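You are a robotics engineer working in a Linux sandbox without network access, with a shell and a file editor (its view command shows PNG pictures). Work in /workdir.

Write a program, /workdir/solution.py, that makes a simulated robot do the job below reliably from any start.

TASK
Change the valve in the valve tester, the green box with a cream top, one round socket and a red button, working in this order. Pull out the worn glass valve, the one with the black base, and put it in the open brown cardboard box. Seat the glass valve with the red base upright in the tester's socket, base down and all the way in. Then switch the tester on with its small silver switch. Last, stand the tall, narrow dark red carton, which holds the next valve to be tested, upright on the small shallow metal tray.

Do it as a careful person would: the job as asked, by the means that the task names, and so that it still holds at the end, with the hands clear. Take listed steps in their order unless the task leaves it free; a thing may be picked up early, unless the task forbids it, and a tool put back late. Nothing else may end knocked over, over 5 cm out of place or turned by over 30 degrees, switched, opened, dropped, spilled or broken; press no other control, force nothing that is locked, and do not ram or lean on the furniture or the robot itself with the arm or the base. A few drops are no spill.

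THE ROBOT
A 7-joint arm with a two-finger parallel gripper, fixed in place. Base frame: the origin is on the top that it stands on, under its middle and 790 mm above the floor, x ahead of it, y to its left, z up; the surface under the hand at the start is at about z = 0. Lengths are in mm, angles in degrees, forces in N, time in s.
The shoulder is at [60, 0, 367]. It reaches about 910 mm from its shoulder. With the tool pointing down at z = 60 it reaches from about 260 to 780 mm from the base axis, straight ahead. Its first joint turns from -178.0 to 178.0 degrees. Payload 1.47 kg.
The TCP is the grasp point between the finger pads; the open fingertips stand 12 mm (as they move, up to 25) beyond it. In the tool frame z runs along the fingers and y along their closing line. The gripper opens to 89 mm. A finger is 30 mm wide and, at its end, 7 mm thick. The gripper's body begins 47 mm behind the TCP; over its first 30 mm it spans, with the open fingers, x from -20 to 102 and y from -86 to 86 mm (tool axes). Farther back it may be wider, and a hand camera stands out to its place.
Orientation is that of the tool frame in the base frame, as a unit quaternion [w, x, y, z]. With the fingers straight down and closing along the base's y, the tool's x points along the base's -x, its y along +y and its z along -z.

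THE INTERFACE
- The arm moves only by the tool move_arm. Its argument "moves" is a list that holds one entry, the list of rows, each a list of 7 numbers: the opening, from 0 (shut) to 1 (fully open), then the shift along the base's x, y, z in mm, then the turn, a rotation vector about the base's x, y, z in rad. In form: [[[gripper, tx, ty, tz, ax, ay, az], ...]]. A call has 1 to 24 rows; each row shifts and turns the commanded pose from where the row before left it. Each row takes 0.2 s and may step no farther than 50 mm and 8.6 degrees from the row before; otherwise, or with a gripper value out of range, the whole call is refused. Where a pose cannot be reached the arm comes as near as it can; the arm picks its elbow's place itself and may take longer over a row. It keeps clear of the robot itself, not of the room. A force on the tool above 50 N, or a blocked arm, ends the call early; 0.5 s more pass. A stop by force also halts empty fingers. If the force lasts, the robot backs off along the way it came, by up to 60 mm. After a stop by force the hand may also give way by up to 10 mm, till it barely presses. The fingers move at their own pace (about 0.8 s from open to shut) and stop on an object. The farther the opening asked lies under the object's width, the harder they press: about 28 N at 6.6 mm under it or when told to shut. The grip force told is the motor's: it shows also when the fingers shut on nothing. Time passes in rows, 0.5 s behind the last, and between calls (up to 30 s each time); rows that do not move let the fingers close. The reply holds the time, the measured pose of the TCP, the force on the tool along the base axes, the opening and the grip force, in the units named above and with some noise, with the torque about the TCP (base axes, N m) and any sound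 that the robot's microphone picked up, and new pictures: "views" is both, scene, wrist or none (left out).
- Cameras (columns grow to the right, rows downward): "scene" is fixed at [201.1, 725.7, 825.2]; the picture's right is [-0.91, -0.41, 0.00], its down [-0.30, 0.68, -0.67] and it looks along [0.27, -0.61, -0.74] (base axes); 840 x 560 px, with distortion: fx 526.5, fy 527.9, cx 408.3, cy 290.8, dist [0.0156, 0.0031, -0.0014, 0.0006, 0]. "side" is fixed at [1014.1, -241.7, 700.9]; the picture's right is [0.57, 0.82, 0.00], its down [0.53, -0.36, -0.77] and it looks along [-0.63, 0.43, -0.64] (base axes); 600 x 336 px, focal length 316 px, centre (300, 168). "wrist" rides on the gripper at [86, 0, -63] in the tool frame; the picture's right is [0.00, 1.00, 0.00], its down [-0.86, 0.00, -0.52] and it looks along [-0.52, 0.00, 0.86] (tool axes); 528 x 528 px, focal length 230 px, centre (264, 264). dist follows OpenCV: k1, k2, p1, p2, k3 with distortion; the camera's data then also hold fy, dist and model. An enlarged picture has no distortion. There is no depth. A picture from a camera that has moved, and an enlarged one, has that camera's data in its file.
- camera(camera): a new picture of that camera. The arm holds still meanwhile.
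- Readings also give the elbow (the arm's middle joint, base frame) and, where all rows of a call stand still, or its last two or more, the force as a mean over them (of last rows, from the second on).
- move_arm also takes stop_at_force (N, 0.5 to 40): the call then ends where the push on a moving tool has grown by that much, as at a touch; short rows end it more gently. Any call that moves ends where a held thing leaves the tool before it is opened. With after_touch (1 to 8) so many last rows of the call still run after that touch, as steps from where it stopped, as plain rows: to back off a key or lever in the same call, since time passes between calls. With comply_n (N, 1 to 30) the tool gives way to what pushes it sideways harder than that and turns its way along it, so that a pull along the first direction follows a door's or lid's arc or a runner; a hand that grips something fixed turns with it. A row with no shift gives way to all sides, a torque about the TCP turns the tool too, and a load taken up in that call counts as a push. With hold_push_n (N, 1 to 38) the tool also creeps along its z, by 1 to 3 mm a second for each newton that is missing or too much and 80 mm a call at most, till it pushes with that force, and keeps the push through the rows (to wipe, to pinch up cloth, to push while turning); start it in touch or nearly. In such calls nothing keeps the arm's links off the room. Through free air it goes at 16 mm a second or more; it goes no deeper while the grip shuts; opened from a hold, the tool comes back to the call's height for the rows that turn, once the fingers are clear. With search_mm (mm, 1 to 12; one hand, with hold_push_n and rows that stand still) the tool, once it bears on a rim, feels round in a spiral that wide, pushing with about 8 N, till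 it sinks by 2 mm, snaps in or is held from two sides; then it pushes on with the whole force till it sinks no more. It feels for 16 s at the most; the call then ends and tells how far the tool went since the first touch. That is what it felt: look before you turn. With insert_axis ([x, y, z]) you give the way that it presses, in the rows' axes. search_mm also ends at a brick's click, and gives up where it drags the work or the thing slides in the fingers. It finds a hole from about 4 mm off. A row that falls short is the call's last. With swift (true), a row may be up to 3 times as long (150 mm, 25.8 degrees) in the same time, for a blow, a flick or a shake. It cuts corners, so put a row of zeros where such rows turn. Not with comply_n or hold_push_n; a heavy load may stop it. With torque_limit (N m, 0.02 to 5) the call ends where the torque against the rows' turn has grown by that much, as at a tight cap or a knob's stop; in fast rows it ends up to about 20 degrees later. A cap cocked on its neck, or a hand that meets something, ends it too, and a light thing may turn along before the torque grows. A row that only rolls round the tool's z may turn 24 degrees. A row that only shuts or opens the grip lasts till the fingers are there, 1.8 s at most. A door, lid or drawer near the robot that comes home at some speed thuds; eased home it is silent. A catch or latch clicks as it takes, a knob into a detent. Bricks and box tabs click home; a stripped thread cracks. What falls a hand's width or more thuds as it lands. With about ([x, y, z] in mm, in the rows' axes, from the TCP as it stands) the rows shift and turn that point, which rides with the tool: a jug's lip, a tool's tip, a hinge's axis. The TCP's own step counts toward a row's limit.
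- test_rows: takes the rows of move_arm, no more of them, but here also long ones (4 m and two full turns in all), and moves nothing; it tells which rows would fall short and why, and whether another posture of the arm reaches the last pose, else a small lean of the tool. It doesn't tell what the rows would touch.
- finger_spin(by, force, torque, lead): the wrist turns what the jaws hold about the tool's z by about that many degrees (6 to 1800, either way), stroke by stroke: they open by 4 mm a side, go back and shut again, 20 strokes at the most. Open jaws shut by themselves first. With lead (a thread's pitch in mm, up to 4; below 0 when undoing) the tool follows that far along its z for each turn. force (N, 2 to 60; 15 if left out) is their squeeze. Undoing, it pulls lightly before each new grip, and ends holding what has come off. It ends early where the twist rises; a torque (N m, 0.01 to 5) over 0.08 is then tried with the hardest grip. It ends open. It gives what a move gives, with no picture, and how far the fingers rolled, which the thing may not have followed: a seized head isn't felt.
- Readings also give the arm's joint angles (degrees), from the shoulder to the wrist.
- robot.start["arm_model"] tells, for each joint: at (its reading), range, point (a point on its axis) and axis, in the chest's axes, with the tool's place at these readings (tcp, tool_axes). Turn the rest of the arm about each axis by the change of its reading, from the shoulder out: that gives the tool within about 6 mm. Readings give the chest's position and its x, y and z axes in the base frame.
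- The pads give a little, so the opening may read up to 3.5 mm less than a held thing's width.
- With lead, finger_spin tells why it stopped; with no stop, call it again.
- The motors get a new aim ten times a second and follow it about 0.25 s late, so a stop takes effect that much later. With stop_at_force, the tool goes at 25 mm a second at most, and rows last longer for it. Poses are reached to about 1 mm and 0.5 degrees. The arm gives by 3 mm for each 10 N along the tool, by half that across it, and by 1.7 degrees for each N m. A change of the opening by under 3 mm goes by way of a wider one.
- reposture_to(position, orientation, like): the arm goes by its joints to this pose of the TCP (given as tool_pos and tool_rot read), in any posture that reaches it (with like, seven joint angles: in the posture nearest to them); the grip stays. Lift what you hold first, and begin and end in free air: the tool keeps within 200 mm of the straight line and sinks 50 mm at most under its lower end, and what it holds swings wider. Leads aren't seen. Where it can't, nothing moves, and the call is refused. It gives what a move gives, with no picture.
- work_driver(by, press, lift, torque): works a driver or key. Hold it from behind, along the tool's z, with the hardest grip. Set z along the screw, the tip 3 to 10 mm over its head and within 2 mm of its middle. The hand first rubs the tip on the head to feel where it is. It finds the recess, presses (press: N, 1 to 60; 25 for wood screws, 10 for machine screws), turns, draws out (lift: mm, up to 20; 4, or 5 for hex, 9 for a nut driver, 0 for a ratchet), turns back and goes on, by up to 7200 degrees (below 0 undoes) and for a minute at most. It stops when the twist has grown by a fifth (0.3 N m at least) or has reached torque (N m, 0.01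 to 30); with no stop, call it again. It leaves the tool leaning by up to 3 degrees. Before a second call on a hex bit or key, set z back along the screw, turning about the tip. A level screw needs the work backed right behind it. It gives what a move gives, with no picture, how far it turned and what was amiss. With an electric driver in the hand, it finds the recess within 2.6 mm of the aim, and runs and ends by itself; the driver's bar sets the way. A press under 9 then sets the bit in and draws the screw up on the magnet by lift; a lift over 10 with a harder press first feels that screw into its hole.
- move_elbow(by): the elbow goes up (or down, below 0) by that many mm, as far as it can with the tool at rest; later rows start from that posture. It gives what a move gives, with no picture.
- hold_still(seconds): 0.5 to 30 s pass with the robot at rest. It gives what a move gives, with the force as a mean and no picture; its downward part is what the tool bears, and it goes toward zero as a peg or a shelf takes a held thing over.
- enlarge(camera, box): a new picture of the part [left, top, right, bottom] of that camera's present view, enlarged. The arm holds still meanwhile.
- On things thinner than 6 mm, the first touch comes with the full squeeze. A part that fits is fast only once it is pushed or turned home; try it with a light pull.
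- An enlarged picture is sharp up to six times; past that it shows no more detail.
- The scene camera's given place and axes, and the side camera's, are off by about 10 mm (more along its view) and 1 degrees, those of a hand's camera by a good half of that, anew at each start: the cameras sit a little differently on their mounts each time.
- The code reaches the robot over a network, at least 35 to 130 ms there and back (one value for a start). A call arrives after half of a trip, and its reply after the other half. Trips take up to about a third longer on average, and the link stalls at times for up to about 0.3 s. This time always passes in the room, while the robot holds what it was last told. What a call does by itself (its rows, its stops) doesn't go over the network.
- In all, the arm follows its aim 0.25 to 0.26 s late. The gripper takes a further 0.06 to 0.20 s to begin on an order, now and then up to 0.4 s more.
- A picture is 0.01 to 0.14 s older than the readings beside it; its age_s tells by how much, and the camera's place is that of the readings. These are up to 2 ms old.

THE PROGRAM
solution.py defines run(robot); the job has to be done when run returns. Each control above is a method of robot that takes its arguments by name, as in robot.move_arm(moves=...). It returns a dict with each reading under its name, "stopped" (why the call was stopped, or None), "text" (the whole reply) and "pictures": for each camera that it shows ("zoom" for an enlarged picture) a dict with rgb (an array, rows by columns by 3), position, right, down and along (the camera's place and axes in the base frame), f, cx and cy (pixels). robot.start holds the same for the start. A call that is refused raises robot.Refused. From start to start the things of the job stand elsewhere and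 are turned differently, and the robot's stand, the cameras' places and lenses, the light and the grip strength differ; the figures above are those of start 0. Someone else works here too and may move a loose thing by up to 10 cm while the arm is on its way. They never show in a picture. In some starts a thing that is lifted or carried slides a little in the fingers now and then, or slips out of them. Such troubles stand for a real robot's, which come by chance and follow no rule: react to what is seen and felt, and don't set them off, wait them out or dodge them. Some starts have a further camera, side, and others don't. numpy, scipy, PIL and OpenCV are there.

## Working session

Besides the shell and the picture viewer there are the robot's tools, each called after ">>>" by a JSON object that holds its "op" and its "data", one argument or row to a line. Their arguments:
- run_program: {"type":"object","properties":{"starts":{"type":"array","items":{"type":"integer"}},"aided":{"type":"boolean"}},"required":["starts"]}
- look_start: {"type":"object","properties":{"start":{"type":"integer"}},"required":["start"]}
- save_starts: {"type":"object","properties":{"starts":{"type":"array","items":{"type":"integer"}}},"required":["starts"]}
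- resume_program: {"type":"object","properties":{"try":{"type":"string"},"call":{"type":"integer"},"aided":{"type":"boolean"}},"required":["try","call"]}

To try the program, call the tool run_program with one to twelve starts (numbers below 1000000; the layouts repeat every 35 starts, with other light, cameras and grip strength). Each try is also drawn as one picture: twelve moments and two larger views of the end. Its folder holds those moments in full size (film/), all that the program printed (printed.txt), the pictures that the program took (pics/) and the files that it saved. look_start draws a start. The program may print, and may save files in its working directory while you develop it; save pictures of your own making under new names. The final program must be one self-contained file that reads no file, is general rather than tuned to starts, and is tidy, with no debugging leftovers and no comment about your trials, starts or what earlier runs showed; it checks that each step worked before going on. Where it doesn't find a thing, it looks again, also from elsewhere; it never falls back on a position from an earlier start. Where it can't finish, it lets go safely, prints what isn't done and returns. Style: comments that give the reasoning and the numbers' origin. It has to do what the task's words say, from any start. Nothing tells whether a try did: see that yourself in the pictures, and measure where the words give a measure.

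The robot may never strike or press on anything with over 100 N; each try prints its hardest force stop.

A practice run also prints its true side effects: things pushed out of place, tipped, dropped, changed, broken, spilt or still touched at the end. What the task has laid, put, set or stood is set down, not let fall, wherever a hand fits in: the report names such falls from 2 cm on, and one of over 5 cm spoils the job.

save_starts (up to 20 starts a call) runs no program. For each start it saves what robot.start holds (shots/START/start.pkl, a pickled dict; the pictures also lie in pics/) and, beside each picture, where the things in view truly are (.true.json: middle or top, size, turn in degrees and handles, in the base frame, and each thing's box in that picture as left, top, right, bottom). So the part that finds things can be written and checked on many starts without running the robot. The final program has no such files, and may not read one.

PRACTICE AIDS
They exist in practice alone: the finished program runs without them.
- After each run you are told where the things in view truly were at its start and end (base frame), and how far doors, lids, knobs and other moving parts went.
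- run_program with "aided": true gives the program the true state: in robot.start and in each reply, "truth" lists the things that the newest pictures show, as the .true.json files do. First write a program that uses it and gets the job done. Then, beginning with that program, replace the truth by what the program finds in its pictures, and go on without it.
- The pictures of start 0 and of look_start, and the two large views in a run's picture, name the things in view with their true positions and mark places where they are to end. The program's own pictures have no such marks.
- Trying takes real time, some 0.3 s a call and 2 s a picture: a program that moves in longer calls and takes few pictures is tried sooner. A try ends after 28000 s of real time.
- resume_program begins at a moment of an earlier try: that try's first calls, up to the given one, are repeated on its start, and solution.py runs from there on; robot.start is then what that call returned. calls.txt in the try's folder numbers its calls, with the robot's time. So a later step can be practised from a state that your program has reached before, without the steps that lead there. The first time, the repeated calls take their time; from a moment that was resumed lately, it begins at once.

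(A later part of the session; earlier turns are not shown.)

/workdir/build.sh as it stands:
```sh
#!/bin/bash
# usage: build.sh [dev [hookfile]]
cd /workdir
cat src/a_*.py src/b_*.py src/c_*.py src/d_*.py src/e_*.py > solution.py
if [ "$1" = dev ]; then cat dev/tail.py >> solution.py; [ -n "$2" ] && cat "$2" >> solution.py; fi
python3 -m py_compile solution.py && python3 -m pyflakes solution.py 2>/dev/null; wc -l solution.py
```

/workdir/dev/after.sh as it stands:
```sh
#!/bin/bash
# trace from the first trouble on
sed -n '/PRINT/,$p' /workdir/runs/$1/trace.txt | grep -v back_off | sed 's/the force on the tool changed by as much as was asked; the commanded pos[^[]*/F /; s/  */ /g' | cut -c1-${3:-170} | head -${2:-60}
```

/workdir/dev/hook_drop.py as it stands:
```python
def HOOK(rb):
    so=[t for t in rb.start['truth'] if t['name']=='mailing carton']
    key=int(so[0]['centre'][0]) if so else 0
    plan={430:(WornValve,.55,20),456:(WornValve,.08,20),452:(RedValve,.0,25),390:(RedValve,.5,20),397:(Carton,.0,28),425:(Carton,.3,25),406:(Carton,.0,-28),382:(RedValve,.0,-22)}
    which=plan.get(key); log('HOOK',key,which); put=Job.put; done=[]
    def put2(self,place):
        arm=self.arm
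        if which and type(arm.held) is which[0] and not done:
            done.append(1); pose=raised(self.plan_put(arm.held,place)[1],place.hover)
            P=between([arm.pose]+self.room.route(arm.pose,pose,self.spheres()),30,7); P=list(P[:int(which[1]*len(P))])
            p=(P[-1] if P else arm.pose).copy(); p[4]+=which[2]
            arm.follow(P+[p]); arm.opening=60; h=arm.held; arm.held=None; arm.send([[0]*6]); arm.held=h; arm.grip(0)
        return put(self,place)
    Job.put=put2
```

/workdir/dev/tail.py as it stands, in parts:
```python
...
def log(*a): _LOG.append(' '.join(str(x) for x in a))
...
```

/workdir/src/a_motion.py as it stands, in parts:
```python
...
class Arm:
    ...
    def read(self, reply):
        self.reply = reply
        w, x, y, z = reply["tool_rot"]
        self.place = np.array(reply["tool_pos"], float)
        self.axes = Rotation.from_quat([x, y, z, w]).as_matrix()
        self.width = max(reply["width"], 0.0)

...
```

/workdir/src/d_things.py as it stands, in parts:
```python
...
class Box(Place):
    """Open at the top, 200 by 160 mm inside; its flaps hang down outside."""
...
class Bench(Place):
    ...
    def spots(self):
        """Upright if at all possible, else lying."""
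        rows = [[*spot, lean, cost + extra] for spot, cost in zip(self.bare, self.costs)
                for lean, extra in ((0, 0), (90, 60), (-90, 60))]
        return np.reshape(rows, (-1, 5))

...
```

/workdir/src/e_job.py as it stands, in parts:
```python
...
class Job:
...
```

```bash
cd /workdir; cat > dev/sub.py <<'EOF'
def sub(p,*pairs):
    s=open(p).read()
    for old,new in pairs:
        assert s.count(old)==1,(p,old,s.count(old)); s=s.replace(old,new)
    open(p,'w').write(s)
EOF
python3 - <<'EOF'
import sys; sys.path.insert(0,'dev')
from sub import sub
sub('src/d_things.py',
('''        """Upright if at all possible, else lying."""
        rows = [[*spot, lean, cost + extra] for spot, cost in zip(self.bare, self.costs)
                for lean, extra in ((0, 0), (90, 60), (-90, 60))]
''','''        """Upright if at all possible; else lying, and then not again where there was no room to stand it up."""
        laying = np.where(np.linalg.norm(self.bare - self.foot, axis=1) < 70, 80, 60)
        rows = [[*spot, lean, cost + extra * bool(lean)] for spot, cost, extra in zip(self.bare, self.costs, laying)
                for lean in (0, 90, -90)]
'''))
EOF
cat dev/hook_drop.py > dev/hook_both.py; cat >> dev/hook_both.py <<'EOF'
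    sv=Job.survey
    def survey(self,attempt):
        r=sv(self,attempt)
        if key in (627,599,600,601,602,603):
            t=self.things[Box]; self.things[Box]=Box(t.foot+[-40,-30,0],t.axes); log('HOOK moved box')
        return r
    Job.survey=survey
EOF
./build.sh dev dev/hook_both.py
```

```text
1656 solution.py
```

>>> {"op": "run_program", "data": {
  "starts": [105,44,46,108,109,115],
  "aided": true
}}

```text
start 105: the program ran to its end; ended at 414 s after 209 calls; force stops 0; side effects: none; picture: runs/016_start105/film.png
truly, at the start (base frame, mm): power valve middle [732.0, -53.0, 105.0], turned -45.0 degrees; mailing carton middle [406.0, 449.0, 50.0], turned -66.0 degrees; power valve middle [515.0, 224.0, 41.0], turned -153.0 degrees; valve tester socket top [732.0, -53.0, 63.0], turned -135.0 degrees; valve tester power switch middle [753.0, 68.0, 72.0], turned to -0.0 degrees (shut 0.0, open 50.0); boxed power valve middle [625.0, 99.0, 48.0], turned 45.0 degrees; parts tray middle [691.0, 161.0, 7.0], turned -42.0 degrees; fume extractor fan wheel middle [432.0, -346.0, 115.0], turned to 0.0 degrees (shut 0.0, open 360.0); fume extractor middle [431.0, -346.0, 101.0], turned -135.0 degrees; cable tag printer power switch middle [281.0, -411.0, 87.0], turned to -0.0 degrees (shut 0.0, open 50.0); soldering station heat knob middle [527.0, -209.0, 62.0], turned to 0.0 degrees (shut 0.0, open 270.0); fume extractor power switch middle [423.0, -274.0, 17.0], turned to -0.0 degrees (shut 0.0, open 50.0); jack plug with its wire hooked on middle [235.0, -128.0, 88.0], turned -135.0 degrees; spring vice sprung jaw middle [218.0, -135.0, 77.0], slid to 0.5 (shut 0.0, open 16.0); soldering station power switch middle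 [577.0, -155.0, 64.0], turned to -0.0 degrees (shut 0.0, open 50.0); cable tag printer print button middle [248.0, -445.0, 78.0], slid to -0.0 (shut 0.0, open 2.0)
truly, at the end (base frame, mm): power valve middle [410.0, 446.0, 47.0], turned 51.0 degrees; mailing carton middle [406.0, 449.0, 50.0], turned -66.0 degrees; power valve middle [731.0, -54.0, 105.0], turned 46.0 degrees; valve tester socket top [732.0, -53.0, 63.0], turned -135.0 degrees; valve tester power switch middle [760.0, 60.0, 72.0], turned to 50.0 degrees (shut 0.0, open 50.0); boxed power valve middle [690.0, 161.0, 50.0], turned -136.0 degrees; parts tray middle [691.0, 161.0, 7.0], turned -42.0 degrees; battery meter test button middle [724.0, 229.0, 29.0], slid to -0.0 (shut 0.0, open 2.0); valve tester test button middle [714.0, 36.0, 63.0], slid to -0.0 (shut 0.0, open 2.0); battery meter middle [764.0, 227.0, 22.0], turned -135.0 degrees; radio microphone pack middle [650.0, 290.0, 28.0], turned -135.0 degrees; radio microphone pack middle [700.0, 340.0, 28.0], turned -135.0 degrees; valve tester middle [735.0, -14.0, 39.0], turned -135.0 degrees; metronome pendulum catch middle [446.0, 148.0, 202.0], turned to -0.0 degrees (shut 0.0, open 70.0); metronome middle [471.0, 123.0, 105.0], turned -135.0 degrees; metronome pendulum middle [440.0, 154.0, 131.0], turned to 0.0 degrees (shut -28.0, open 28.0)
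truly, parts that move: valve tester power switch turns from 0 (shut) to 50 (open) degrees: -0 at the start, -0 to 50 on the way, 50 at the end; fume extractor fan wheel turns from 0 (shut) to 360 (open) degrees: 0 at the start, 0 to 0 on the way, 0 at the end; cable tag printer power switch turns from 0 (shut) to 50 (open) degrees: -0 at the start, -0 to -0 on the way, -0 at the end; soldering station heat knob turns from 0 (shut) to 270 (open) degrees: 0 at the start, 0 to 0 on the way, 0 at the end; fume extractor power switch turns from 0 (shut) to 50 (open) degrees: -0 at the start, -0 to -0 on the way, -0 at the end; spring vice sprung jaw slides from 0 (shut) to 16 (open) mm: 0.5 at the start, 0.5 to 0.5 on the way, 0.5 at the end; soldering station power switch turns from 0 (shut) to 50 (open) degrees: -0 at the start, -0 to -0 on the way, -0 at the end; cable tag printer print button slides from 0 (shut) to 2 (open) mm: -0 at the start, -0 to -0 on the way, -0 at the end
Trying again: the dark red carton slipped out of the fingers
All steps are done.

start 44: the program ran to its end; ended at 283 s after 149 calls; force stops 0; side effects: none; picture: runs/016_start44/film.png
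truly, at the start (base frame, mm): power valve middle [767.0, -17.0, 105.0], turned -45.0 degrees; mailing carton middle [390.0, 382.0, 50.0], turned -117.0 degrees; power valve middle [525.0, 275.0, 41.0], turned 106.0 degrees; valve tester socket top [767.0, -17.0, 63.0], turned -135.0 degrees; valve tester power switch middle [788.0, 103.0, 72.0], turned to -0.0 degrees (shut 0.0, open 50.0); boxed power valve middle [649.0, 251.0, 48.0], turned -169.0 degrees; parts tray middle [726.0, 196.0, 7.0], turned -42.0 degrees; metronome pendulum catch middle [481.0, 184.0, 202.0], turned to -0.0 degrees (shut 0.0, open 70.0); metronome pendulum middle [476.0, 189.0, 131.0], turned to 0.0 degrees (shut -28.0, open 28.0); metronome middle [507.0, 158.0, 105.0], turned -135.0 degrees; metronome winding key middle [459.0, 106.0, 40.0], turned to -0.0 degrees (shut 0.0, open 360.0); soldering iron middle [447.0, 48.0, 43.0], turned -135.0 degrees; jack plug with its wire hooked on middle [270.0, -92.0, 88.0], turned -135.0 degrees; spring vice sprung jaw middle [254.0, -100.0, 77.0], slid to 0.5 (shut 0.0, open 16.0); solder wire dispenser middle [406.0, -67.0, 31.0], turned -135.0 degrees; soldering iron cord middle [616.0, -41.0, 11.0]
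truly, at the end (base frame, mm): power valve middle [391.0, 377.0, 47.0], turned 15.0 degrees; mailing carton middle [390.0, 382.0, 50.0], turned -117.0 degrees; power valve middle [768.0, -17.0, 105.0], turned 112.0 degrees; valve tester socket top [767.0, -17.0, 63.0], turned -135.0 degrees; valve tester power switch middle [796.0, 95.0, 72.0], turned to 50.0 degrees (shut 0.0, open 50.0); boxed power valve middle [726.0, 198.0, 50.0], turned -134.0 degrees; parts tray middle [726.0, 196.0, 7.0], turned -42.0 degrees; battery meter test button middle [759.0, 265.0, 29.0], slid to -0.0 (shut 0.0, open 2.0); valve tester test button middle [750.0, 71.0, 63.0], slid to -0.0 (shut 0.0, open 2.0); battery meter middle [799.0, 262.0, 22.0], turned -135.0 degrees; radio microphone pack middle [686.0, 326.0, 28.0], turned -135.0 degrees; radio microphone pack middle [735.0, 375.0, 28.0], turned -135.0 degrees; valve tester middle [771.0, 22.0, 39.0], turned -135.0 degrees; metronome pendulum catch middle [481.0, 184.0, 202.0], turned to -0.0 degrees (shut 0.0, open 70.0); metronome middle [507.0, 158.0, 105.0], turned -135.0 degrees; metronome pendulum middle [476.0, 189.0, 131.0], turned to 0.0 degrees (shut -28.0, open 28.0)
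truly, parts that move: valve tester power switch turns from 0 (shut) to 50 (open) degrees: -0 at the start, -0 to 50 on the way, 50 at the end; metronome pendulum catch turns from 0 (shut) to 70 (open) degrees: -0 at the start, -0 to -0 on the way, -0 at the end; metronome pendulum turns from -28 (shut) to 28 (open) degrees: 0 at the start, 0 to 0 on the way, 0 at the end; metronome winding key turns from 0 (shut) to 360 (open) degrees: -0 at the start, -0 to -0 on the way, -0 at the end; spring vice sprung jaw slides from 0 (shut) to 16 (open) mm: 0.5 at the start, 0.5 to 0.5 on the way, 0.5 at the end; soldering station heat knob turns from 0 (shut) to 270 (open) degrees: 0 at the start, 0 to 0 on the way, 0 at the end; soldering station power switch turns from 0 (shut) to 50 (open) degrees: -0 at the start, -0 to -0 on the way, -0 at the end; battery meter test button slides from 0 (shut) to 2 (open) mm: -0 at the start, -0 to -0 on the way, -0 at the end
Trying again: the valve with the red base slipped out of the fingers
All steps are done.

start 46: the program ran to its end; ended at 422 s after 207 calls; force stops 0; side effects: none; picture: runs/016_start46/film.png
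truly, at the start (base frame, mm): power valve middle [732.0, -53.0, 105.0], turned -45.0 degrees; mailing carton middle [397.0, 440.0, 50.0], turned -83.0 degrees; power valve middle [565.0, 297.0, 41.0], turned -151.0 degrees; valve tester socket top [732.0, -53.0, 63.0], turned -135.0 degrees; valve tester power switch middle [753.0, 68.0, 72.0], turned to -0.0 degrees (shut 0.0, open 50.0); boxed power valve middle [559.0, 75.0, 48.0], turned -60.0 degrees; parts tray middle [667.0, 130.0, 7.0], turned -53.0 degrees; metronome pendulum catch middle [446.0, 148.0, 202.0], turned to -0.0 degrees (shut 0.0, open 70.0); metronome pendulum middle [440.0, 154.0, 131.0], turned to 0.0 degrees (shut -28.0, open 28.0); metronome middle [471.0, 123.0, 105.0], turned -135.0 degrees; metronome winding key middle [424.0, 71.0, 40.0], turned to -0.0 degrees (shut 0.0, open 360.0); soldering iron middle [412.0, 13.0, 43.0], turned -135.0 degrees
truly, at the end (base frame, mm): power valve middle [400.0, 436.0, 47.0], turned 51.0 degrees; mailing carton middle [397.0, 440.0, 50.0], turned -83.0 degrees; power valve middle [733.0, -52.0, 105.0], turned 145.0 degrees; valve tester socket top [732.0, -53.0, 63.0], turned -135.0 degrees; valve tester power switch middle [760.0, 60.0, 72.0], turned to 49.9 degrees (shut 0.0, open 50.0); boxed power valve middle [664.0, 130.0, 50.0], turned -58.0 degrees; parts tray middle [667.0, 130.0, 7.0], turned -53.0 degrees; valve tester test button middle [714.0, 36.0, 63.0], slid to -0.0 (shut 0.0, open 2.0); battery meter test button middle [724.0, 229.0, 29.0], slid to -0.0 (shut 0.0, open 2.0); metronome pendulum catch middle [448.0, 151.0, 202.0], turned to -0.0 degrees (shut 0.0, open 70.0); metronome middle [473.0, 126.0, 105.0], turned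 -135.0 degrees; metronome pendulum middle [443.0, 157.0, 131.0], turned to -0.4 degrees (shut -28.0, open 28.0); valve tester middle [735.0, -14.0, 39.0], turned -135.0 degrees; battery meter middle [764.0, 227.0, 22.0], turned -135.0 degrees; radio microphone pack middle [650.0, 290.0, 28.0], turned -135.0 degrees; radio microphone pack middle [700.0, 340.0, 28.0], turned -135.0 degrees
truly, parts that move: valve tester power switch turns from 0 (shut) to 50 (open) degrees: -0 at the start, -0 to 50 on the way, 49.9 at the end; metronome pendulum catch turns from 0 (shut) to 70 (open) degrees: -0 at the start, -0 to -0 on the way, -0 at the end; metronome pendulum turns from -28 (shut) to 28 (open) degrees: 0 at the start, -0.6 to 0.3 on the way, -0.4 at the end; metronome winding key turns from 0 (shut) to 360 (open) degrees: -0 at the start, -0 to -0 on the way, -0 at the end; soldering station power switch turns from 0 (shut) to 50 (open) degrees: -0 at the start, -0 to -0 on the way, -0 at the end; soldering station heat knob turns from 0 (shut) to 270 (open) degrees: 0 at the start, 0 to 0 on the way, 0 at the end; valve tester test button slides from 0 (shut) to 2 (open) mm: -0 at the start, -0 to -0 on the way, -0 at the end; battery meter test button slides from 0 (shut) to 2 (open) mm: -0 at the start, -0 to -0 on the way, -0 at the end
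Trying again: the dark red carton slipped out of the fingers
Trying again: the dark red carton slipped out of the fingers
All steps are done.

start 108: the program ran to its end; ended at 290 s after 150 calls; force stops 0; side effects: none; picture: runs/016_start108/film.png
truly, at the start (base frame, mm): power valve middle [732.0, -53.0, 105.0], turned -45.0 degrees; mailing carton middle [627.0, 653.0, 50.0], turned 163.0 degrees; power valve middle [515.0, 23.0, 41.0], turned 69.0 degrees; valve tester socket top [732.0, -53.0, 63.0], turned -135.0 degrees; valve tester power switch middle [753.0, 68.0, 72.0], turned to -0.0 degrees (shut 0.0, open 50.0); boxed power valve middle [421.0, 233.0, 48.0], turned 66.0 degrees; parts tray middle [642.0, 148.0, 7.0], turned 15.0 degrees; metronome pendulum catch middle [446.0, 148.0, 202.0], turned to -0.0 degrees (shut 0.0, open 70.0); metronome pendulum middle [441.0, 153.0, 131.0], turned to 0.0 degrees (shut -28.0, open 28.0); metronome middle [471.0, 123.0, 105.0], turned -135.0 degrees; radio microphone pack middle [598.0, 343.0, 28.0], turned -135.0 degrees; metronome winding key middle [424.0, 70.0, 40.0], turned to -0.0 degrees (shut 0.0, open 360.0); radio microphone pack middle [651.0, 290.0, 28.0], turned -135.0 degrees; radio microphone pack middle [647.0, 392.0, 28.0], turned -135.0 degrees; radio microphone pack middle [700.0, 339.0, 28.0], turned -135.0 degrees; soldering iron middle [412.0, 12.0, 43.0], turned -135.0 degrees
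truly, at the end (base frame, mm): power valve middle [595.0, 636.0, 47.0], turned 25.0 degrees; mailing carton middle [627.0, 652.0, 50.0], turned 163.0 degrees; power valve middle [733.0, -53.0, 105.0], turned 92.0 degrees; valve tester socket top [732.0, -53.0, 63.0], turned -135.0 degrees; valve tester power switch middle [760.0, 60.0, 72.0], turned to 50.0 degrees (shut 0.0, open 50.0); boxed power valve middle [641.0, 150.0, 50.0], turned 104.0 degrees; parts tray middle [642.0, 149.0, 7.0], turned 15.0 degrees; valve tester test button middle [714.0, 35.0, 63.0], slid to -0.0 (shut 0.0, open 2.0); battery meter test button middle [724.0, 229.0, 29.0], slid to -0.0 (shut 0.0, open 2.0); metronome pendulum catch middle [446.0, 148.0, 202.0], turned to -0.0 degrees (shut 0.0, open 70.0); radio microphone pack middle [651.0, 290.0, 28.0], turned -135.0 degrees; metronome pendulum middle [441.0, 153.0, 131.0], turned to 0.0 degrees (shut -28.0, open 28.0); metronome middle [471.0, 123.0, 105.0], turned -135.0 degrees; battery meter middle [764.0, 226.0, 22.0], turned -135.0 degrees; valve tester middle [735.0, -14.0, 39.0], turned -135.0 degrees; radio microphone pack middle [700.0, 339.0, 28.0], turned -135.0 degrees
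truly, parts that move: valve tester power switch turns from 0 (shut) to 50 (open) degrees: -0 at the start, -0 to 50 on the way, 50 at the end; metronome pendulum catch turns from 0 (shut) to 70 (open) degrees: -0 at the start, -0 to -0 on the way, -0 at the end; metronome pendulum turns from -28 (shut) to 28 (open) degrees: 0 at the start, 0 to 0 on the way, 0 at the end; metronome winding key turns from 0 (shut) to 360 (open) degrees: -0 at the start, -0 to -0 on the way, -0 at the end; soldering station power switch turns from 0 (shut) to 50 (open) degrees: -0 at the start, -0 to -0 on the way, -0 at the end; soldering station heat knob turns from 0 (shut) to 270 (open) degrees: 0 at the start, 0 to 0 on the way, 0 at the end; valve tester test button slides from 0 (shut) to 2 (open) mm: -0 at the start, -0 to -0 on the way, -0 at the end; battery meter test button slides from 0 (shut) to 2 (open) mm: -0 at the start, -0 to -0 on the way, -0 at the end
Trying again: the cardboard box is no longer where it was
All steps are done.

start 109: the program ran to its end; ended at 276 s after 138 calls; force stops 0; side effects: none; picture: runs/016_start109/film.png
truly, at the start (base frame, mm): power valve middle [734.0, -90.0, 101.0], turned -99.0 degrees; mailing carton middle [603.0, 615.0, 50.0], turned 41.0 degrees; power valve middle [578.0, 74.0, 41.0], turned 134.0 degrees; valve tester socket top [697.0, -88.0, 63.0], turned -135.0 degrees; valve tester power switch middle [717.0, 32.0, 72.0], turned to -0.0 degrees (shut 0.0, open 50.0); boxed power valve middle [411.0, 328.0, 48.0], turned 43.0 degrees; parts tray middle [655.0, 125.0, 7.0], turned -42.0 degrees; metronome pendulum catch middle [410.0, 113.0, 202.0], turned to -0.0 degrees (shut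 0.0, open 70.0); metronome pendulum middle [405.0, 118.0, 131.0], turned to 0.0 degrees (shut -28.0, open 28.0); metronome middle [436.0, 88.0, 105.0], turned -135.0 degrees; metronome winding key middle [389.0, 35.0, 40.0], turned to -0.0 degrees (shut 0.0, open 360.0); soldering iron middle [377.0, -23.0, 43.0], turned -135.0 degrees; radio microphone pack middle [562.0, 308.0, 28.0], turned -135.0 degrees; radio microphone pack middle [615.0, 255.0, 28.0], turned -135.0 degrees; valve tester test button middle [679.0, 0.0, 63.0], slid to -0.0 (shut 0.0, open 2.0); battery meter test button middle [689.0, 194.0, 29.0], slid to -0.0 (shut 0.0, open 2.0)
truly, at the end (base frame, mm): power valve middle [570.0, 590.0, 47.0], turned -53.0 degrees; mailing carton middle [603.0, 615.0, 50.0], turned 41.0 degrees; power valve middle [697.0, -88.0, 105.0], turned 118.0 degrees; valve tester socket top [697.0, -88.0, 63.0], turned -135.0 degrees; valve tester power switch middle [725.0, 25.0, 72.0], turned to 50.0 degrees (shut 0.0, open 50.0); boxed power valve middle [654.0, 125.0, 50.0], turned 42.0 degrees; parts tray middle [655.0, 125.0, 7.0], turned -42.0 degrees; battery meter test button middle [689.0, 194.0, 29.0], slid to -0.0 (shut 0.0, open 2.0); valve tester test button middle [679.0, 0.0, 63.0], slid to -0.0 (shut 0.0, open 2.0); battery meter middle [728.0, 191.0, 22.0], turned -135.0 degrees; radio microphone pack middle [615.0, 255.0, 28.0], turned -135.0 degrees; valve tester middle [700.0, -49.0, 39.0], turned -135.0 degrees; radio microphone pack middle [665.0, 304.0, 28.0], turned -135.0 degrees; metronome pendulum catch middle [410.0, 113.0, 202.0], turned to -0.0 degrees (shut 0.0, open 70.0); metronome middle [436.0, 88.0, 105.0], turned -135.0 degrees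; metronome pendulum middle [405.0, 118.0, 131.0], turned to 0.0 degrees (shut -28.0, open 28.0)
truly, parts that move: valve tester power switch turns from 0 (shut) to 50 (open) degrees: -0 at the start, -0 to 50 on the way, 50 at the end; metronome pendulum catch turns from 0 (shut) to 70 (open) degrees: -0 at the start, -0 to -0 on the way, -0 at the end; metronome pendulum turns from -28 (shut) to 28 (open) degrees: 0 at the start, 0 to 0 on the way, 0 at the end; metronome winding key turns from 0 (shut) to 360 (open) degrees: -0 at the start, -0 to -0 on the way, -0 at the end; valve tester test button slides from 0 (shut) to 2 (open) mm: -0 at the start, -0 to -0 on the way, -0 at the end; battery meter test button slides from 0 (shut) to 2 (open) mm: -0 at the start, -0 to -0 on the way, -0 at the end; soldering station power switch turns from 0 (shut) to 50 (open) degrees: -0 at the start, -0 to -0 on the way, -0 at the end; soldering station heat knob turns from 0 (shut) to 270 (open) degrees: 0 at the start, 0 to 0 on the way, 0 at the end
Trying again: the cardboard box is no longer where it was
All steps are done.

start 115: the program ran to its end; ended at 238 s after 116 calls; force stops 0; side effects: none; picture: runs/016_start115/film.png
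truly, at the start (base frame, mm): power valve middle [732.0, -53.0, 105.0], turned -45.0 degrees; mailing carton middle [359.0, 431.0, 50.0], turned -33.0 degrees; power valve middle [455.0, 268.0, 41.0], turned 163.0 degrees; valve tester socket top [732.0, -53.0, 63.0], turned -135.0 degrees; valve tester power switch middle [753.0, 68.0, 72.0], turned to -0.0 degrees (shut 0.0, open 50.0); boxed power valve middle [646.0, 75.0, 48.0], turned 114.0 degrees; parts tray middle [691.0, 161.0, 7.0], turned -42.0 degrees; metronome pendulum catch middle [446.0, 148.0, 202.0], turned to -0.0 degrees (shut 0.0, open 70.0); metronome pendulum middle [440.0, 154.0, 131.0], turned to 0.0 degrees (shut -28.0, open 28.0); metronome middle [471.0, 123.0, 105.0], turned -135.0 degrees; radio microphone pack middle [597.0, 343.0, 28.0], turned -135.0 degrees; metronome winding key middle [424.0, 71.0, 40.0], turned to -0.0 degrees (shut 0.0, open 360.0); radio microphone pack middle [647.0, 393.0, 28.0], turned -135.0 degrees; radio microphone pack middle [650.0, 290.0, 28.0], turned -135.0 degrees
truly, at the end (base frame, mm): power valve middle [363.0, 430.0, 47.0], turned 50.0 degrees; mailing carton middle [359.0, 431.0, 50.0], turned -33.0 degrees; power valve middle [734.0, -54.0, 105.0], turned -176.0 degrees; valve tester socket top [732.0, -53.0, 63.0], turned -135.0 degrees; valve tester power switch middle [760.0, 60.0, 72.0], turned to 50.0 degrees (shut 0.0, open 50.0); boxed power valve middle [691.0, 162.0, 50.0], turned 44.0 degrees; parts tray middle [691.0, 161.0, 7.0], turned -42.0 degrees; battery meter test button middle [724.0, 229.0, 29.0], slid to -0.0 (shut 0.0, open 2.0); valve tester test button middle [714.0, 36.0, 63.0], slid to -0.0 (shut 0.0,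 open 2.0); battery meter middle [764.0, 227.0, 22.0], turned -135.0 degrees; radio microphone pack middle [650.0, 290.0, 28.0], turned -135.0 degrees; valve tester middle [735.0, -14.0, 39.0], turned -135.0 degrees; radio microphone pack middle [700.0, 340.0, 28.0], turned -135.0 degrees; metronome pendulum catch middle [446.0, 148.0, 202.0], turned to -0.0 degrees (shut 0.0, open 70.0); metronome middle [471.0, 123.0, 105.0], turned -135.0 degrees; pack charger power switch middle [907.0, 182.0, 42.0], turned to -0.0 degrees (shut 0.0, open 50.0)
truly, parts that move: valve tester power switch turns from 0 (shut) to 50 (open) degrees: -0 at the start, -0 to 50 on the way, 50 at the end; metronome pendulum catch turns from 0 (shut) to 70 (open) degrees: -0 at the start, -0 to -0 on the way, -0 at the end; metronome pendulum turns from -28 (shut) to 28 (open) degrees: 0 at the start, 0 to 0 on the way, 0 at the end; metronome winding key turns from 0 (shut) to 360 (open) degrees: -0 at the start, -0 to -0 on the way, -0 at the end; soldering station power switch turns from 0 (shut) to 50 (open) degrees: -0 at the start, -0 to -0 on the way, -0 at the end; soldering station heat knob turns from 0 (shut) to 270 (open) degrees: 0 at the start, 0 to 0 on the way, 0 at the end; valve tester test button slides from 0 (shut) to 2 (open) mm: -0 at the start, -0 to -0 on the way, -0 at the end; battery meter test button slides from 0 (shut) to 2 (open) mm: -0 at the start, -0 to -0 on the way, -0 at the end
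All steps are done.
```

```bash
cd /workdir; ls; wc -l src/*.py; cat build.sh; dev/after.sh 016_start46 80
```

```text
__pycache__
build.sh
dev
pics
runs
shots
solution.py
src
start0
tmp
  355 src/a_motion.py
  163 src/b_vision.py
  184 src/c_looks.py
  485 src/d_things.py
  378 src/e_job.py
 1565 total
#!/bin/bash
# usage: build.sh [dev [hookfile]]
cd /workdir
cat src/a_*.py src/b_*.py src/c_*.py src/d_*.py src/e_*.py > solution.py
if [ "$1" = dev ]; then cat dev/tail.py >> solution.py; [ -n "$2" ] && cat "$2" >> solution.py; fi
python3 -m py_compile solution.py && python3 -m pyflakes solution.py 2>/dev/null; wc -l solution.py
PRINT Trying again: the dark red carton slipped out of the fingers
 fit 0.35 Carton[601.9 71.1 19. ] y0 t90 err[ 1.9 -0.7 -10. ] tt81
 fit 0.33 Carton[602.2 71.1 19. ] y0 t90 err[ 1.8 -0.6 -10. ] tt81
 fit 0.34 Carton[611.6 165.5 19. ] y0 t90 err[ 1.8 -0.8 -10. ] tt81
 fit 0.33 Carton[611.5 165.6 19. ] y0 t90 err[ 1.8 -0.7 -10. ] tt81
[123-122 t243 c3.0] recognise(Carton, Plan) -> None 
[129-128 t259 c1.5] recognise(Carton, Plan) -> None 
 fit 0.47 Carton[598.8 71.6 19. ] y0 t90 err[ -4.5 0. -10. ] tt81
 fit 0.34 Carton[598.8 71.5 19. ] y0 t90 err[ -4.5 0. -10. ] tt81
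 fit 0.45 Carton[598.8 71.5 19. ] y0 t90 err[ -4.5 -0. -10. ] tt81
 fit 0.34 Carton[602.3 166.6 19. ] y0 t90 err[ -4.5 0.1 -10. ] tt81
 fit 0.45 Carton[602.3 166.4 19. ] y0 t90 err[ -4.5 -0. -10. ] tt81
 fit 0.34 Carton[602.2 166.4 19. ] y0 t90 err[ -4.5 -0. -10. ] tt81
[139-138 t275 c4.1] recognise(Carton, Plan) -> Carton[598.8 71.6 19. ] y0 t90 err[ -4.5 0. -10. ] tt81 
[139-138 t275 c0.3] plan_take(Carton[598.8 71.6 19. ] y0 t90, Tray[665.8 130.2 0. ] y127 t0) -> (55.12, [600.4 116.5 40. -92.1 60. ]) 
 fit 0.64 Carton[599.1 68.7 19. ] y0 t90 err[ -3. -2.9 -10. ] tt81
[140-140 t294 c0.1] confirm(Carton) -> [ 0.3 -2.9 0. ] 
[139-149 t307 c3.5] take(Carton, [600.4 116.5 40. -92.1 60. ]) -> None 
 STOP 150 stopped in row 1: the held thing left the tool; the commanded pose is now the measured one [600.3, 113.4, 110.6] [-0.9, -0.2, -0.1] 0.2
[150-150 t312 c3.8] put(Tray[665.8 130.2 0. ] y127 t0) -> ! 
PRINT Trying again: the dark red carton slipped out of the fingers
 fit 0.83 Carton[580.4 9.6 19. ] y0 t90 err[-0.2 -0.3 0. ] tt90
 fit 0.83 Carton[580.5 9.6 19. ] y0 t90 err[-0.2 -0.3 0. ] tt90
 fit 0.82 Carton[580.4 9.6 19. ] y0 t90 err[-0.2 -0.3 0. ] tt90
 fit 0.83 Carton[593.2 103.7 19. ] y0 t90 err[-0.2 -0.3 0. ] tt90
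 fit 0.82 Carton[593.2 103.8 19. ] y0 t90 err[-0.2 -0.3 0. ] tt90
 fit 0.82 Carton[593.2 103.7 19. ] y0 t90 err[-0.2 -0.3 0. ] tt90
[164-163 t341 c2.7] recognise(Carton, Plan) -> Carton[580.5 9.6 19. ] y0 t90 err[-0.2 -0.3 0. ] tt90 
[164-163 t341 c0.4] plan_take(Carton[580.5 9.6 19. ] y0 t90, Tray[665.8 130.2 0. ] y127 t0) -> (25.84, [589.9 79. 31.8 82.3 -33. ]) 
 fit 0.97 Carton[580.4 9.5 19. ] y0 t90 err[-0.2 -0.5 0. ] tt90
[165-165 t355 c0.1] confirm(Carton) -> [-0.1 -0.1 0. ] 
[164-176 t370 c0.2] take(Carton, [589.9 79. 31.8 82.3 -33. ]) -> None 
 STOP 181 stopped in row 3: the arm was blocked (forearm on something outside); the commanded pose i [661.0, 120.8, 85.8] [-0.5, -0.4, 0.0] 38.2
[179-182 t385 c0.0] lower([655. 123.4 72.6 32.1 57. ], Tray[665.8 130.2 0. ] y127 t0) -> False [ 5.8 -2.7 13.1] gap 20
 STOP 188 stopped in row 3: the arm was blocked (forearm on something outside); the commanded pose i [660.0, 120.4, 85.7] [-0.3, -0.5, 0.4] 38.2
[185-189 t395 c0.0] lower([655. 123.4 72.6 32.1 57. ], Tray[665.8 130.2 0. ] y127 t0) -> False [ 5.6 -1.9 13.5] gap 20
 STOP 196 stopped in row 3: the arm was blocked (forearm on something outside); the commanded pose i [663.2, 123.6, 87.3] [0.2, -0.6, -1.3] 38.2
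[192-197 t407 c0.0] lower([657.5 125. 72.6 32.1 57. ], Tray[665.8 130.2 0. ] y127 t0) -> False [ 5.8 -1.2 14.9] gap 18
 STOP 201 stopped in row 3: F [652.2, 121.2, 74.4] [0.4, -0.3, 0.4] 38.2
[200-202 t416 c0.0] lower([652.5 121.8 72.6 32.1 57. ], Tray[665.8 130.2 0. ] y127 t0) -> True [-0.6 0.4 1.7] gap 23
 fit 0.98 Carton[663.6 130.4 2. ] y-148 t0 err[-0.4 0.4 -0.5] tt0
[205-205 t419 c0.1] confirm(Carton) -> [0.3 1.9 0. ] 
[177-205 t419 c2.9] put(Tray[665.8 130.2 0. ] y127 t0) -> None 
PRINT All steps are done.
real 893 clock 422
```

```bash
cd /workdir; cat src/a_motion.py
```

```text
"""Changes the valve in the valve tester, switches the tester on and stands the next valve's carton on the tray.

Everything is found with the hand camera. A sweep over the bench gives a relief map (stereo from the arm's own
motion) and the things of the job, which are fitted to the pictures as shapes of known size. Grips, places and ways
are chosen for the room that they leave the hand. Each thing is looked at again just before it is needed, set down
by touch and checked; whatever has moved, slid or fallen is looked for and the step is taken up again.

Lengths are in mm and angles in degrees. A pose is (x, y, z, yaw, pitch) of the TCP: the fingers always close along
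a level line, yaw is the side on which the camera stands, and pitch leans the fingertips toward that side.
"""
import cv2
import numpy as np
from scipy import ndimage
from scipy.optimize import least_squares
from scipy.sparse.csgraph import dijkstra
from scipy.spatial.transform import Rotation

UP = np.array([0.0, 0.0, 1.0])
FULL_OPENING = 89.0
# The relief map covers the bench as far as the arm reaches, in cells about as fine as stereo is sure.
CELL = 5.0
GROUND = np.stack(np.meshgrid(np.arange(100, 1001, CELL), np.arange(-400, 901, CELL), [0.0], indexing="ij"), -1)[:, :, 0]


class Trouble(Exception):
    """A step went wrong in a way that a fresh look and another try may mend."""


class Missing(Exception):
    """A thing isn't found anywhere on the bench."""


# ---------------------------------------------------------------- geometry

def unit(v):
    return v / np.maximum(np.linalg.norm(v, axis=-1, keepdims=True), 1e-9)


def wrap(degrees, period=360.0):
    return (degrees + period / 2) % period - period / 2


def compass(degrees):
    return np.array([np.cos(np.radians(degrees)), np.sin(np.radians(degrees)), 0.0])


def bearing(v):
    return np.degrees(np.arctan2(v[..., 1], v[..., 0]))


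def turn_z(degrees):
    return np.column_stack([compass(degrees), compass(degrees + 90), UP])


def turn(degrees):
    """The matrix of a rotation vector."""
    return Rotation.from_rotvec(np.radians(degrees)).as_matrix()


def tool_axes(poses):
    yaw, pitch = np.radians(poses[..., 3]), np.radians(poses[..., 4])
    cy, sy, cp, sp = np.cos(yaw), np.sin(yaw), np.cos(pitch), np.sin(pitch)
    return np.stack([np.stack([cy * cp, sy, cy * sp], -1),
                     np.stack([sy * cp, -cy, sy * sp], -1),
                     np.stack([sp, 0 * sp, -cp], -1)], -2)


def shifted(pose, by):
    return pose + np.append(by, [0, 0])


def raised(pose, by):
    return shifted(pose, by * UP)


def distance(a, b):
    """Between poses; a degree moves the hand's far parts by about 2 mm."""
    return np.linalg.norm((a - b) * [1, 1, 1, 2, 2], axis=-1)


def between(corners, step, swing):
    """Poses along a chain of poses, at most `step` mm and `swing` degrees apart."""
    out = []
    for a, b in zip(corners, corners[1:]):
        d = b - a
        count = int(np.ceil(max(np.linalg.norm(d[:3]) / step, np.hypot(*d[3:]) / swing, 1e-9)))
        out += [a + d * (i + 1) / count for i in range(count)]
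    return np.array(out)


# ---------------------------------------------------------------- the arm and the room it needs

def fingertip(opening):
    """How far the fingertips stand beyond the TCP: they swing on an arc, from 12 mm when open to 25 when shut."""
    return 25.0 - 13.0 * (opening / FULL_OPENING) ** 3


def hand_spheres(opening):
    """Spheres (x, y, z, radius; tool axes) that fill the camera, the wrist, the gripper's body and the fingers."""
    half, tip = opening / 2, fingertip(opening)
    spheres = [(92, 0, -74, 24), (68, 0, -105, 16)]
    spheres += [(-42, y, z, 16) for y in (-7, 7) for z in (-91, -109)]
    spheres += [(0, 0, z, 46) for z in (-165, -205, -250)]
    for y in (-30, 0, 30):
        spheres += [(0, y, -68, 23), (0, y, -98, 31), (0, 0.6 * y, -128, 38)]
    for side in (-1, 1):
        spheres += [(x, side * (half + 4), tip - back, 4.5) for x in (-11, 0, 11) for back in (4, 18)]
        for x in (-7, 7):
            spheres += [(x, side * (half + 12), tip - 34, 10), (x, side * (half + 20), tip - 52, 14)]
        spheres.append((0, side * (0.75 * half + 36), -62, 18))
    return np.array(spheres, float)


class Linkage:
    """The arm's proportions, from its model: tells which poses it takes with the elbow up, and where its links lie."""

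    def __init__(self, start):
        model = start["arm_model"]
        point, axis = np.array(model["point"]), np.array(model["axis"])
        self.shoulder = np.array(start["chest position"]) + point[1]
        self.upper = np.linalg.norm(point[3] - point[1])
        self.fore = np.linalg.norm(point[5] - point[3])
        self.kink = np.arccos(abs(unit(point[5] - point[3]) @ axis[4]))
        # The last joint's axis passes the wrist's hinge at a distance.
        to_tcp = np.array(model["tcp"]) - point[5]
        self.hand = abs(to_tcp @ axis[6])
        self.offset = np.sqrt(to_tcp @ to_tcp - self.hand ** 2)

    def heading(self, places):
        return bearing(places - self.shoulder)

    def around(self, radius, heading, z=0.0):
        return self.shoulder * [1, 1, 0] + radius * compass(heading) + z * UP

    def solve(self, poses):
        """Which poses lie well within the joints' ranges, and for each some points along the forearm's two sides."""
        axes = tool_axes(poses)
        x, z = axes[..., 0], axes[..., 2]
        knuckle = poses[:, :3] - self.hand * z
        forearm = unit((knuckle - self.shoulder) * [1, 1, 0])
        ahead = unit(forearm - z * np.sum(forearm * z, 1, keepdims=True))
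        sideways = np.cross(z, ahead)
        # The wrist's place and the forearm's direction depend on each other; a few rounds settle both.
        for _ in range(8):
            bent, leaning = (np.sum(forearm * way, 1, keepdims=True) for way in (ahead, sideways))
            leaning -= np.clip(leaning, -0.1, 0.1)  # the elbow takes up a lean of 6 degrees by swinging a little
            across = unit((np.abs(bent) + 0.05) * ahead + np.sign(bent) * leaning * sideways)
            wrist = knuckle - self.offset * across
            span = wrist - self.shoulder
            out, reach = unit(span * [1, 1, 0]), np.linalg.norm(span, axis=1)
            cosine = (reach ** 2 + self.fore ** 2 - self.upper ** 2) / (2 * reach * self.fore)
            slope = np.arcsin(span[:, 2] / reach) - np.arccos(np.clip(cosine, -1, 1)) - self.kink
            forearm = out * np.cos(slope)[:, None] + UP * np.sin(slope)[:, None]
        hinge = np.cross(across, z)
        twist = np.degrees(np.arccos(np.clip(np.sum(hinge * np.cross(UP, out), 1), -1, 1)))
        bend = np.degrees(np.arctan2(np.sum(forearm * across, 1), np.sum(forearm * z, 1)))
        roll = np.degrees(np.arccos(np.clip(np.sum(across * x, 1), -1, 1)))
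        # Near a straight wrist, a sideways lean would spin the forearm; well bent back, the wrist may twist far.
        easy = ((reach < self.upper + self.fore - 6) & (reach > 200) & (bend > -78) & (roll < 155)
                & (twist < np.where(bend < -30, 110, 50)))
        links = [wrist + side * 42 * hinge - back * forearm for side in (-1, 1) for back in (0, 70, 140, 210)]
        return easy, np.stack(links, 1)


class Room:
    """What the arm must keep off: the known things by their shapes, and all else by the relief map."""

    AMPLE = 20.0  # mm; well over the errors of the map and of the arm together
    ROOMY = 25.0  # the same on the way, where rows cut corners by a few millimetres

    def __init__(self, linkage):
        self.linkage = linkage
        self.things = {}
        self.mishaps = []  # poses at which something went wrong
        self.random = np.random.default_rng(0)
        self.set_fixtures(np.zeros(GROUND.shape[:2]))

    def set_fixtures(self, heights):
        """Tables the distance to the relief, from the distances sideways on each level."""
        levels = np.arange(0, 340, CELL, dtype=np.float32)
        aside = np.array([cv2.distanceTransform(np.uint8(heights < z), cv2.DIST_L2, cv2.DIST_MASK_PRECISE) for z in levels])
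        squares = (np.minimum(aside, 200) * CELL) ** 2
        self.field = np.sqrt(np.dstack([(squares + (levels[:, None, None] - z) ** 2).min(0) for z in levels]))
        self.heights = heights

    def note(self, thing):
        """Keeps a thing's true shape and takes its blurred image out of the map.

        Stereo widens everything by about 10 mm a side, so what is then left beside it under three cells wide is
        more of that image.
        """
        self.things[type(thing)] = thing
        heights = np.where(thing.covers(GROUND, 11), 0, self.heights)
        self.set_fixtures(np.where(thing.covers(GROUND, 30), ndimage.grey_opening(heights, 3), heights))

    def gap(self, points, ignore=None):
        cells = np.moveaxis((points - GROUND[0, 0]) / CELL, -1, 0)
        gap = np.minimum(points[..., 2], 3 + ndimage.map_coordinates(self.field, cells, order=1, mode="nearest"))
        for kind, thing in self.things.items():
            for centre, axes, size in thing.blocks() if kind is not ignore else ():
                out = np.abs((points - centre) @ axes) - np.asarray(size) / 2
                gap = np.minimum(gap, np.linalg.norm(np.maximum(out, 0), axis=-1) + np.minimum(out.max(-1), 0))
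        return gap

    def clearance(self, poses, spheres, ignore=None):
        """The least gap round the hand and the forearm (50 mm thick) at each pose; far below 0 if out of reach."""
        easy, links = self.linkage.solve(poses)
        result = np.full(len(poses), -1000.0)
        for some in np.split(np.flatnonzero(easy), range(500, easy.sum(), 500)) if easy.any() else ():
            centres = poses[some, None, :3] + spheres[:, :3] @ tool_axes(poses[some]).transpose(0, 2, 1)
            result[some] = np.minimum((self.gap(centres, ignore) - spheres[:, 3]).min(1),
                                      self.gap(links[some], ignore).min(1) - 50)
        return result

    def choose(self, poses, costs, spheres, rise=0.0, ignore=None):
        """(cost, pose) of the best pose that is clear up to `rise` above it. Halving an ample gap costs about 10."""
        best = (np.inf, None)
        for mishap in self.mishaps:
            # The next try there is made with the hand turned, so it neither sees nor meets just the same again.
            costs = costs + 8 * (np.abs(poses - mishap)[:, [0, 1, 3]] < 25).all(1)
        order = np.argsort(costs, kind="stable")
        for batch in np.array_split(order, len(order) // 200 + 1):
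            if not len(batch) or costs[batch[0]] >= best[0]:
                break
            gaps = np.min([self.clearance(raised(poses[batch], up), spheres, ignore)
                           for up in np.linspace(0, rise, int(rise / 30) + 1)], 0)
            total = costs[batch] + np.where(gaps > 1.5, 14 * np.log(self.AMPLE / np.clip(gaps, 1, self.AMPLE)), np.inf)
            if total.min() < best[0]:
                best = total.min(), poses[batch[total.argmin()]]
        return best

    def route(self, a, b, spheres):
        """The corners of a short and roomy way from a to b: straight, or up and over, or else through a roadmap."""
        ends = np.maximum(self.clearance(np.array([a, b]), spheres), 4) - 2
        lifts = [[raised(end, max(0, z - end[2])) for end in (a, b)] for z in (0, 150, 175, 200, 240)]
        for lift in lifts:
            poses = between([a, *lift, b], 15, 6)
            # No way is roomier than its ends, but it has to widen away from them.
            near_ends = np.minimum(ends[0] + distance(poses, a) / 8, ends[1] + distance(poses, b) / 8)
            if (self.clearance(poses, spheres) >= np.minimum(self.ROOMY, near_ends)).all():
                return [*lift, b]
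        # Poses strewn round the straight way, each turned like one of its ends or plainly along the arm.
        count, draw = 900, self.random
        nodes = a + (b - a) * np.clip(draw.uniform(-0.3, 1.3, (count, 3)), 0, 1)[:, [0, 0, 0, 1, 2]]
        nodes[:, :2] += draw.normal(0, 1, (count, 2)) * draw.uniform(10, 130, (count, 1))
        nodes[:, 2] = draw.uniform(min(a[2], b[2]), 330, count)
        nodes[::3, 3] = self.linkage.heading(nodes[::3, :3])
        nodes[::4, 4] = 10
        nodes = np.concatenate([np.concatenate(lifts[1:]), nodes[self.clearance(nodes, spheres) > 8]])
        nodes = np.concatenate([[a], nodes, [b]])
        nearest = np.argsort(distance(nodes[:, None], nodes), 1)[:, 1:]
        pairs = {tuple(sorted((i, j))) for i, row in enumerate(nearest) for j in row[:60 if i in (0, len(nodes) - 1) else 9]}
        nodes = self.cheapest(nodes, sorted(pairs), spheres)
        return list(self.cheapest(nodes, list(zip(*np.triu_indices(len(nodes), 1))), spheres)[1:])

    def cheapest(self, nodes, pairs, spheres):
        """The best chain from the first node to the last along these links. Narrow stretches count many times over."""
        links = [between(nodes[list(pair)], 15, 6) for pair in pairs]
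        poses = np.concatenate(links)
        gaps = self.clearance(poses, spheres)
        # The hand may leave wherever it has come to stand.
        gaps = np.where(distance(poses, nodes[0]) < 35, np.maximum(gaps, 2), gaps)
        weights = np.where(gaps > 1, (self.ROOMY / np.clip(gaps, 1, self.ROOMY)) ** 3, np.inf)
        tolls = np.full((len(nodes),) * 2, np.inf)
        for (i, j), part in zip(pairs, np.split(weights, np.cumsum([len(link) for link in links]))):
            tolls[i, j] = 10 + (distance(nodes[i], nodes[j]) + 1) * part.mean()
        _, before = dijkstra(tolls, directed=False, indices=len(nodes) - 1, return_predecessors=True)
        if before[0] < 0:
            raise Trouble("there is no clear way for the arm")
        chain = [0]
        while before[chain[-1]] >= 0:
            chain.append(before[chain[-1]])
        return nodes[chain]


class Arm:
    """Turns poses into the robot's relative rows. `pose` is where the tool is meant to be, `place` where it is."""

    def __init__(self, robot):
        self.robot = robot
        self.opening = FULL_OPENING
        self.held = None  # the thing in the fingers, in the tool's axes
        self.read(robot.start)
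        self.adopt_reading()

    def read(self, reply):
        self.reply = reply
        w, x, y, z = reply["tool_rot"]
        self.place = np.array(reply["tool_pos"], float)
        self.axes = Rotation.from_quat([x, y, z, w]).as_matrix()
        self.width = max(reply["width"], 0.0)

    def adopt_reading(self, near_yaw=0.0):
        x, y, z = self.axes.T
        yaw = near_yaw + wrap(bearing(y) + 90 - near_yaw)
        self.pose = np.append(self.place, [yaw, np.degrees(np.arctan2(x[2], -z[2]))])
        self.aim_axes = self.axes

    def send(self, rows, **options):
        rows = [[self.opening / FULL_OPENING] + [float(v) for v in row] for row in rows]
        self.read(self.robot.move_arm(moves=[rows], **options))
        if self.reply["stopped"]:
            self.adopt_reading(self.pose[3])
        if self.held and self.width < self.held.width / 2:
            raise Trouble(f"the {self.held.name} slipped out of the fingers")
        return self.reply

    def follow(self, corners, step=40.0, **options):
        """Goes through these poses in rows of at most `step` mm; tells whether it was stopped on the way."""
        poses = between([self.pose] + list(corners), step, 7.5)
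        for first in range(0, len(poses), 24):
            rows = []
            for pose in poses[first:first + 24]:
                axes = tool_axes(pose)
                rows.append([*(pose - self.pose)[:3], *Rotation.from_matrix(axes @ self.aim_axes.T).as_rotvec()])
                self.pose, self.aim_axes = pose, axes
            if self.send(rows, **options)["stopped"]:
                return True
        return False

    def move(self, *corners, **options):
        """A move that is to touch nothing."""
        if self.follow(corners, **options):
            reason = self.reply["stopped"]
            self.rest()
            raise Trouble(reason)

    def rest(self, **options):
        return self.send([[0] * 6] * 2, **options)

    def trim(self):
        """Takes out the few millimetres by which a long move ends off its aim."""
        for _ in range(3):
            error = self.pose[:3] - self.place
            twist = Rotation.from_matrix(self.aim_axes @ self.axes.T).as_rotvec()
            if np.linalg.norm(error[:2]) < 0.6 and abs(error[2]) < 1.5:
                break
            if np.linalg.norm(error) > 20 or np.linalg.norm(twist) > 0.12:
                self.adopt_reading(self.pose[3])
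                raise Trouble("the arm falls short of its aim")
            self.send([[*error, *twist], [0] * 6])

    def grip(self, opening):
        self.opening = opening
        self.send([[0] * 6])

    def unwind(self, pose, heading):
        """Goes by the joints to a pose over the bench, in the plain posture (elbow up) that Linkage reckons with."""
        roll = self.reply["joint angles"][6]
        count = int(abs(roll) / 22) + 1
        self.send([[0, 0, 0, *(self.axes[:, 2] * np.radians(-roll / count))]] * count)
        x, y, z, w = Rotation.from_matrix(tool_axes(pose)).as_quat()
        self.read(self.robot.reposture_to(position=pose[:3].tolist(), orientation=[w, x, y, z],
                                          like=[heading, -25, 0, 135, 0, 45, 0]))
        self.adopt_reading(heading)
```

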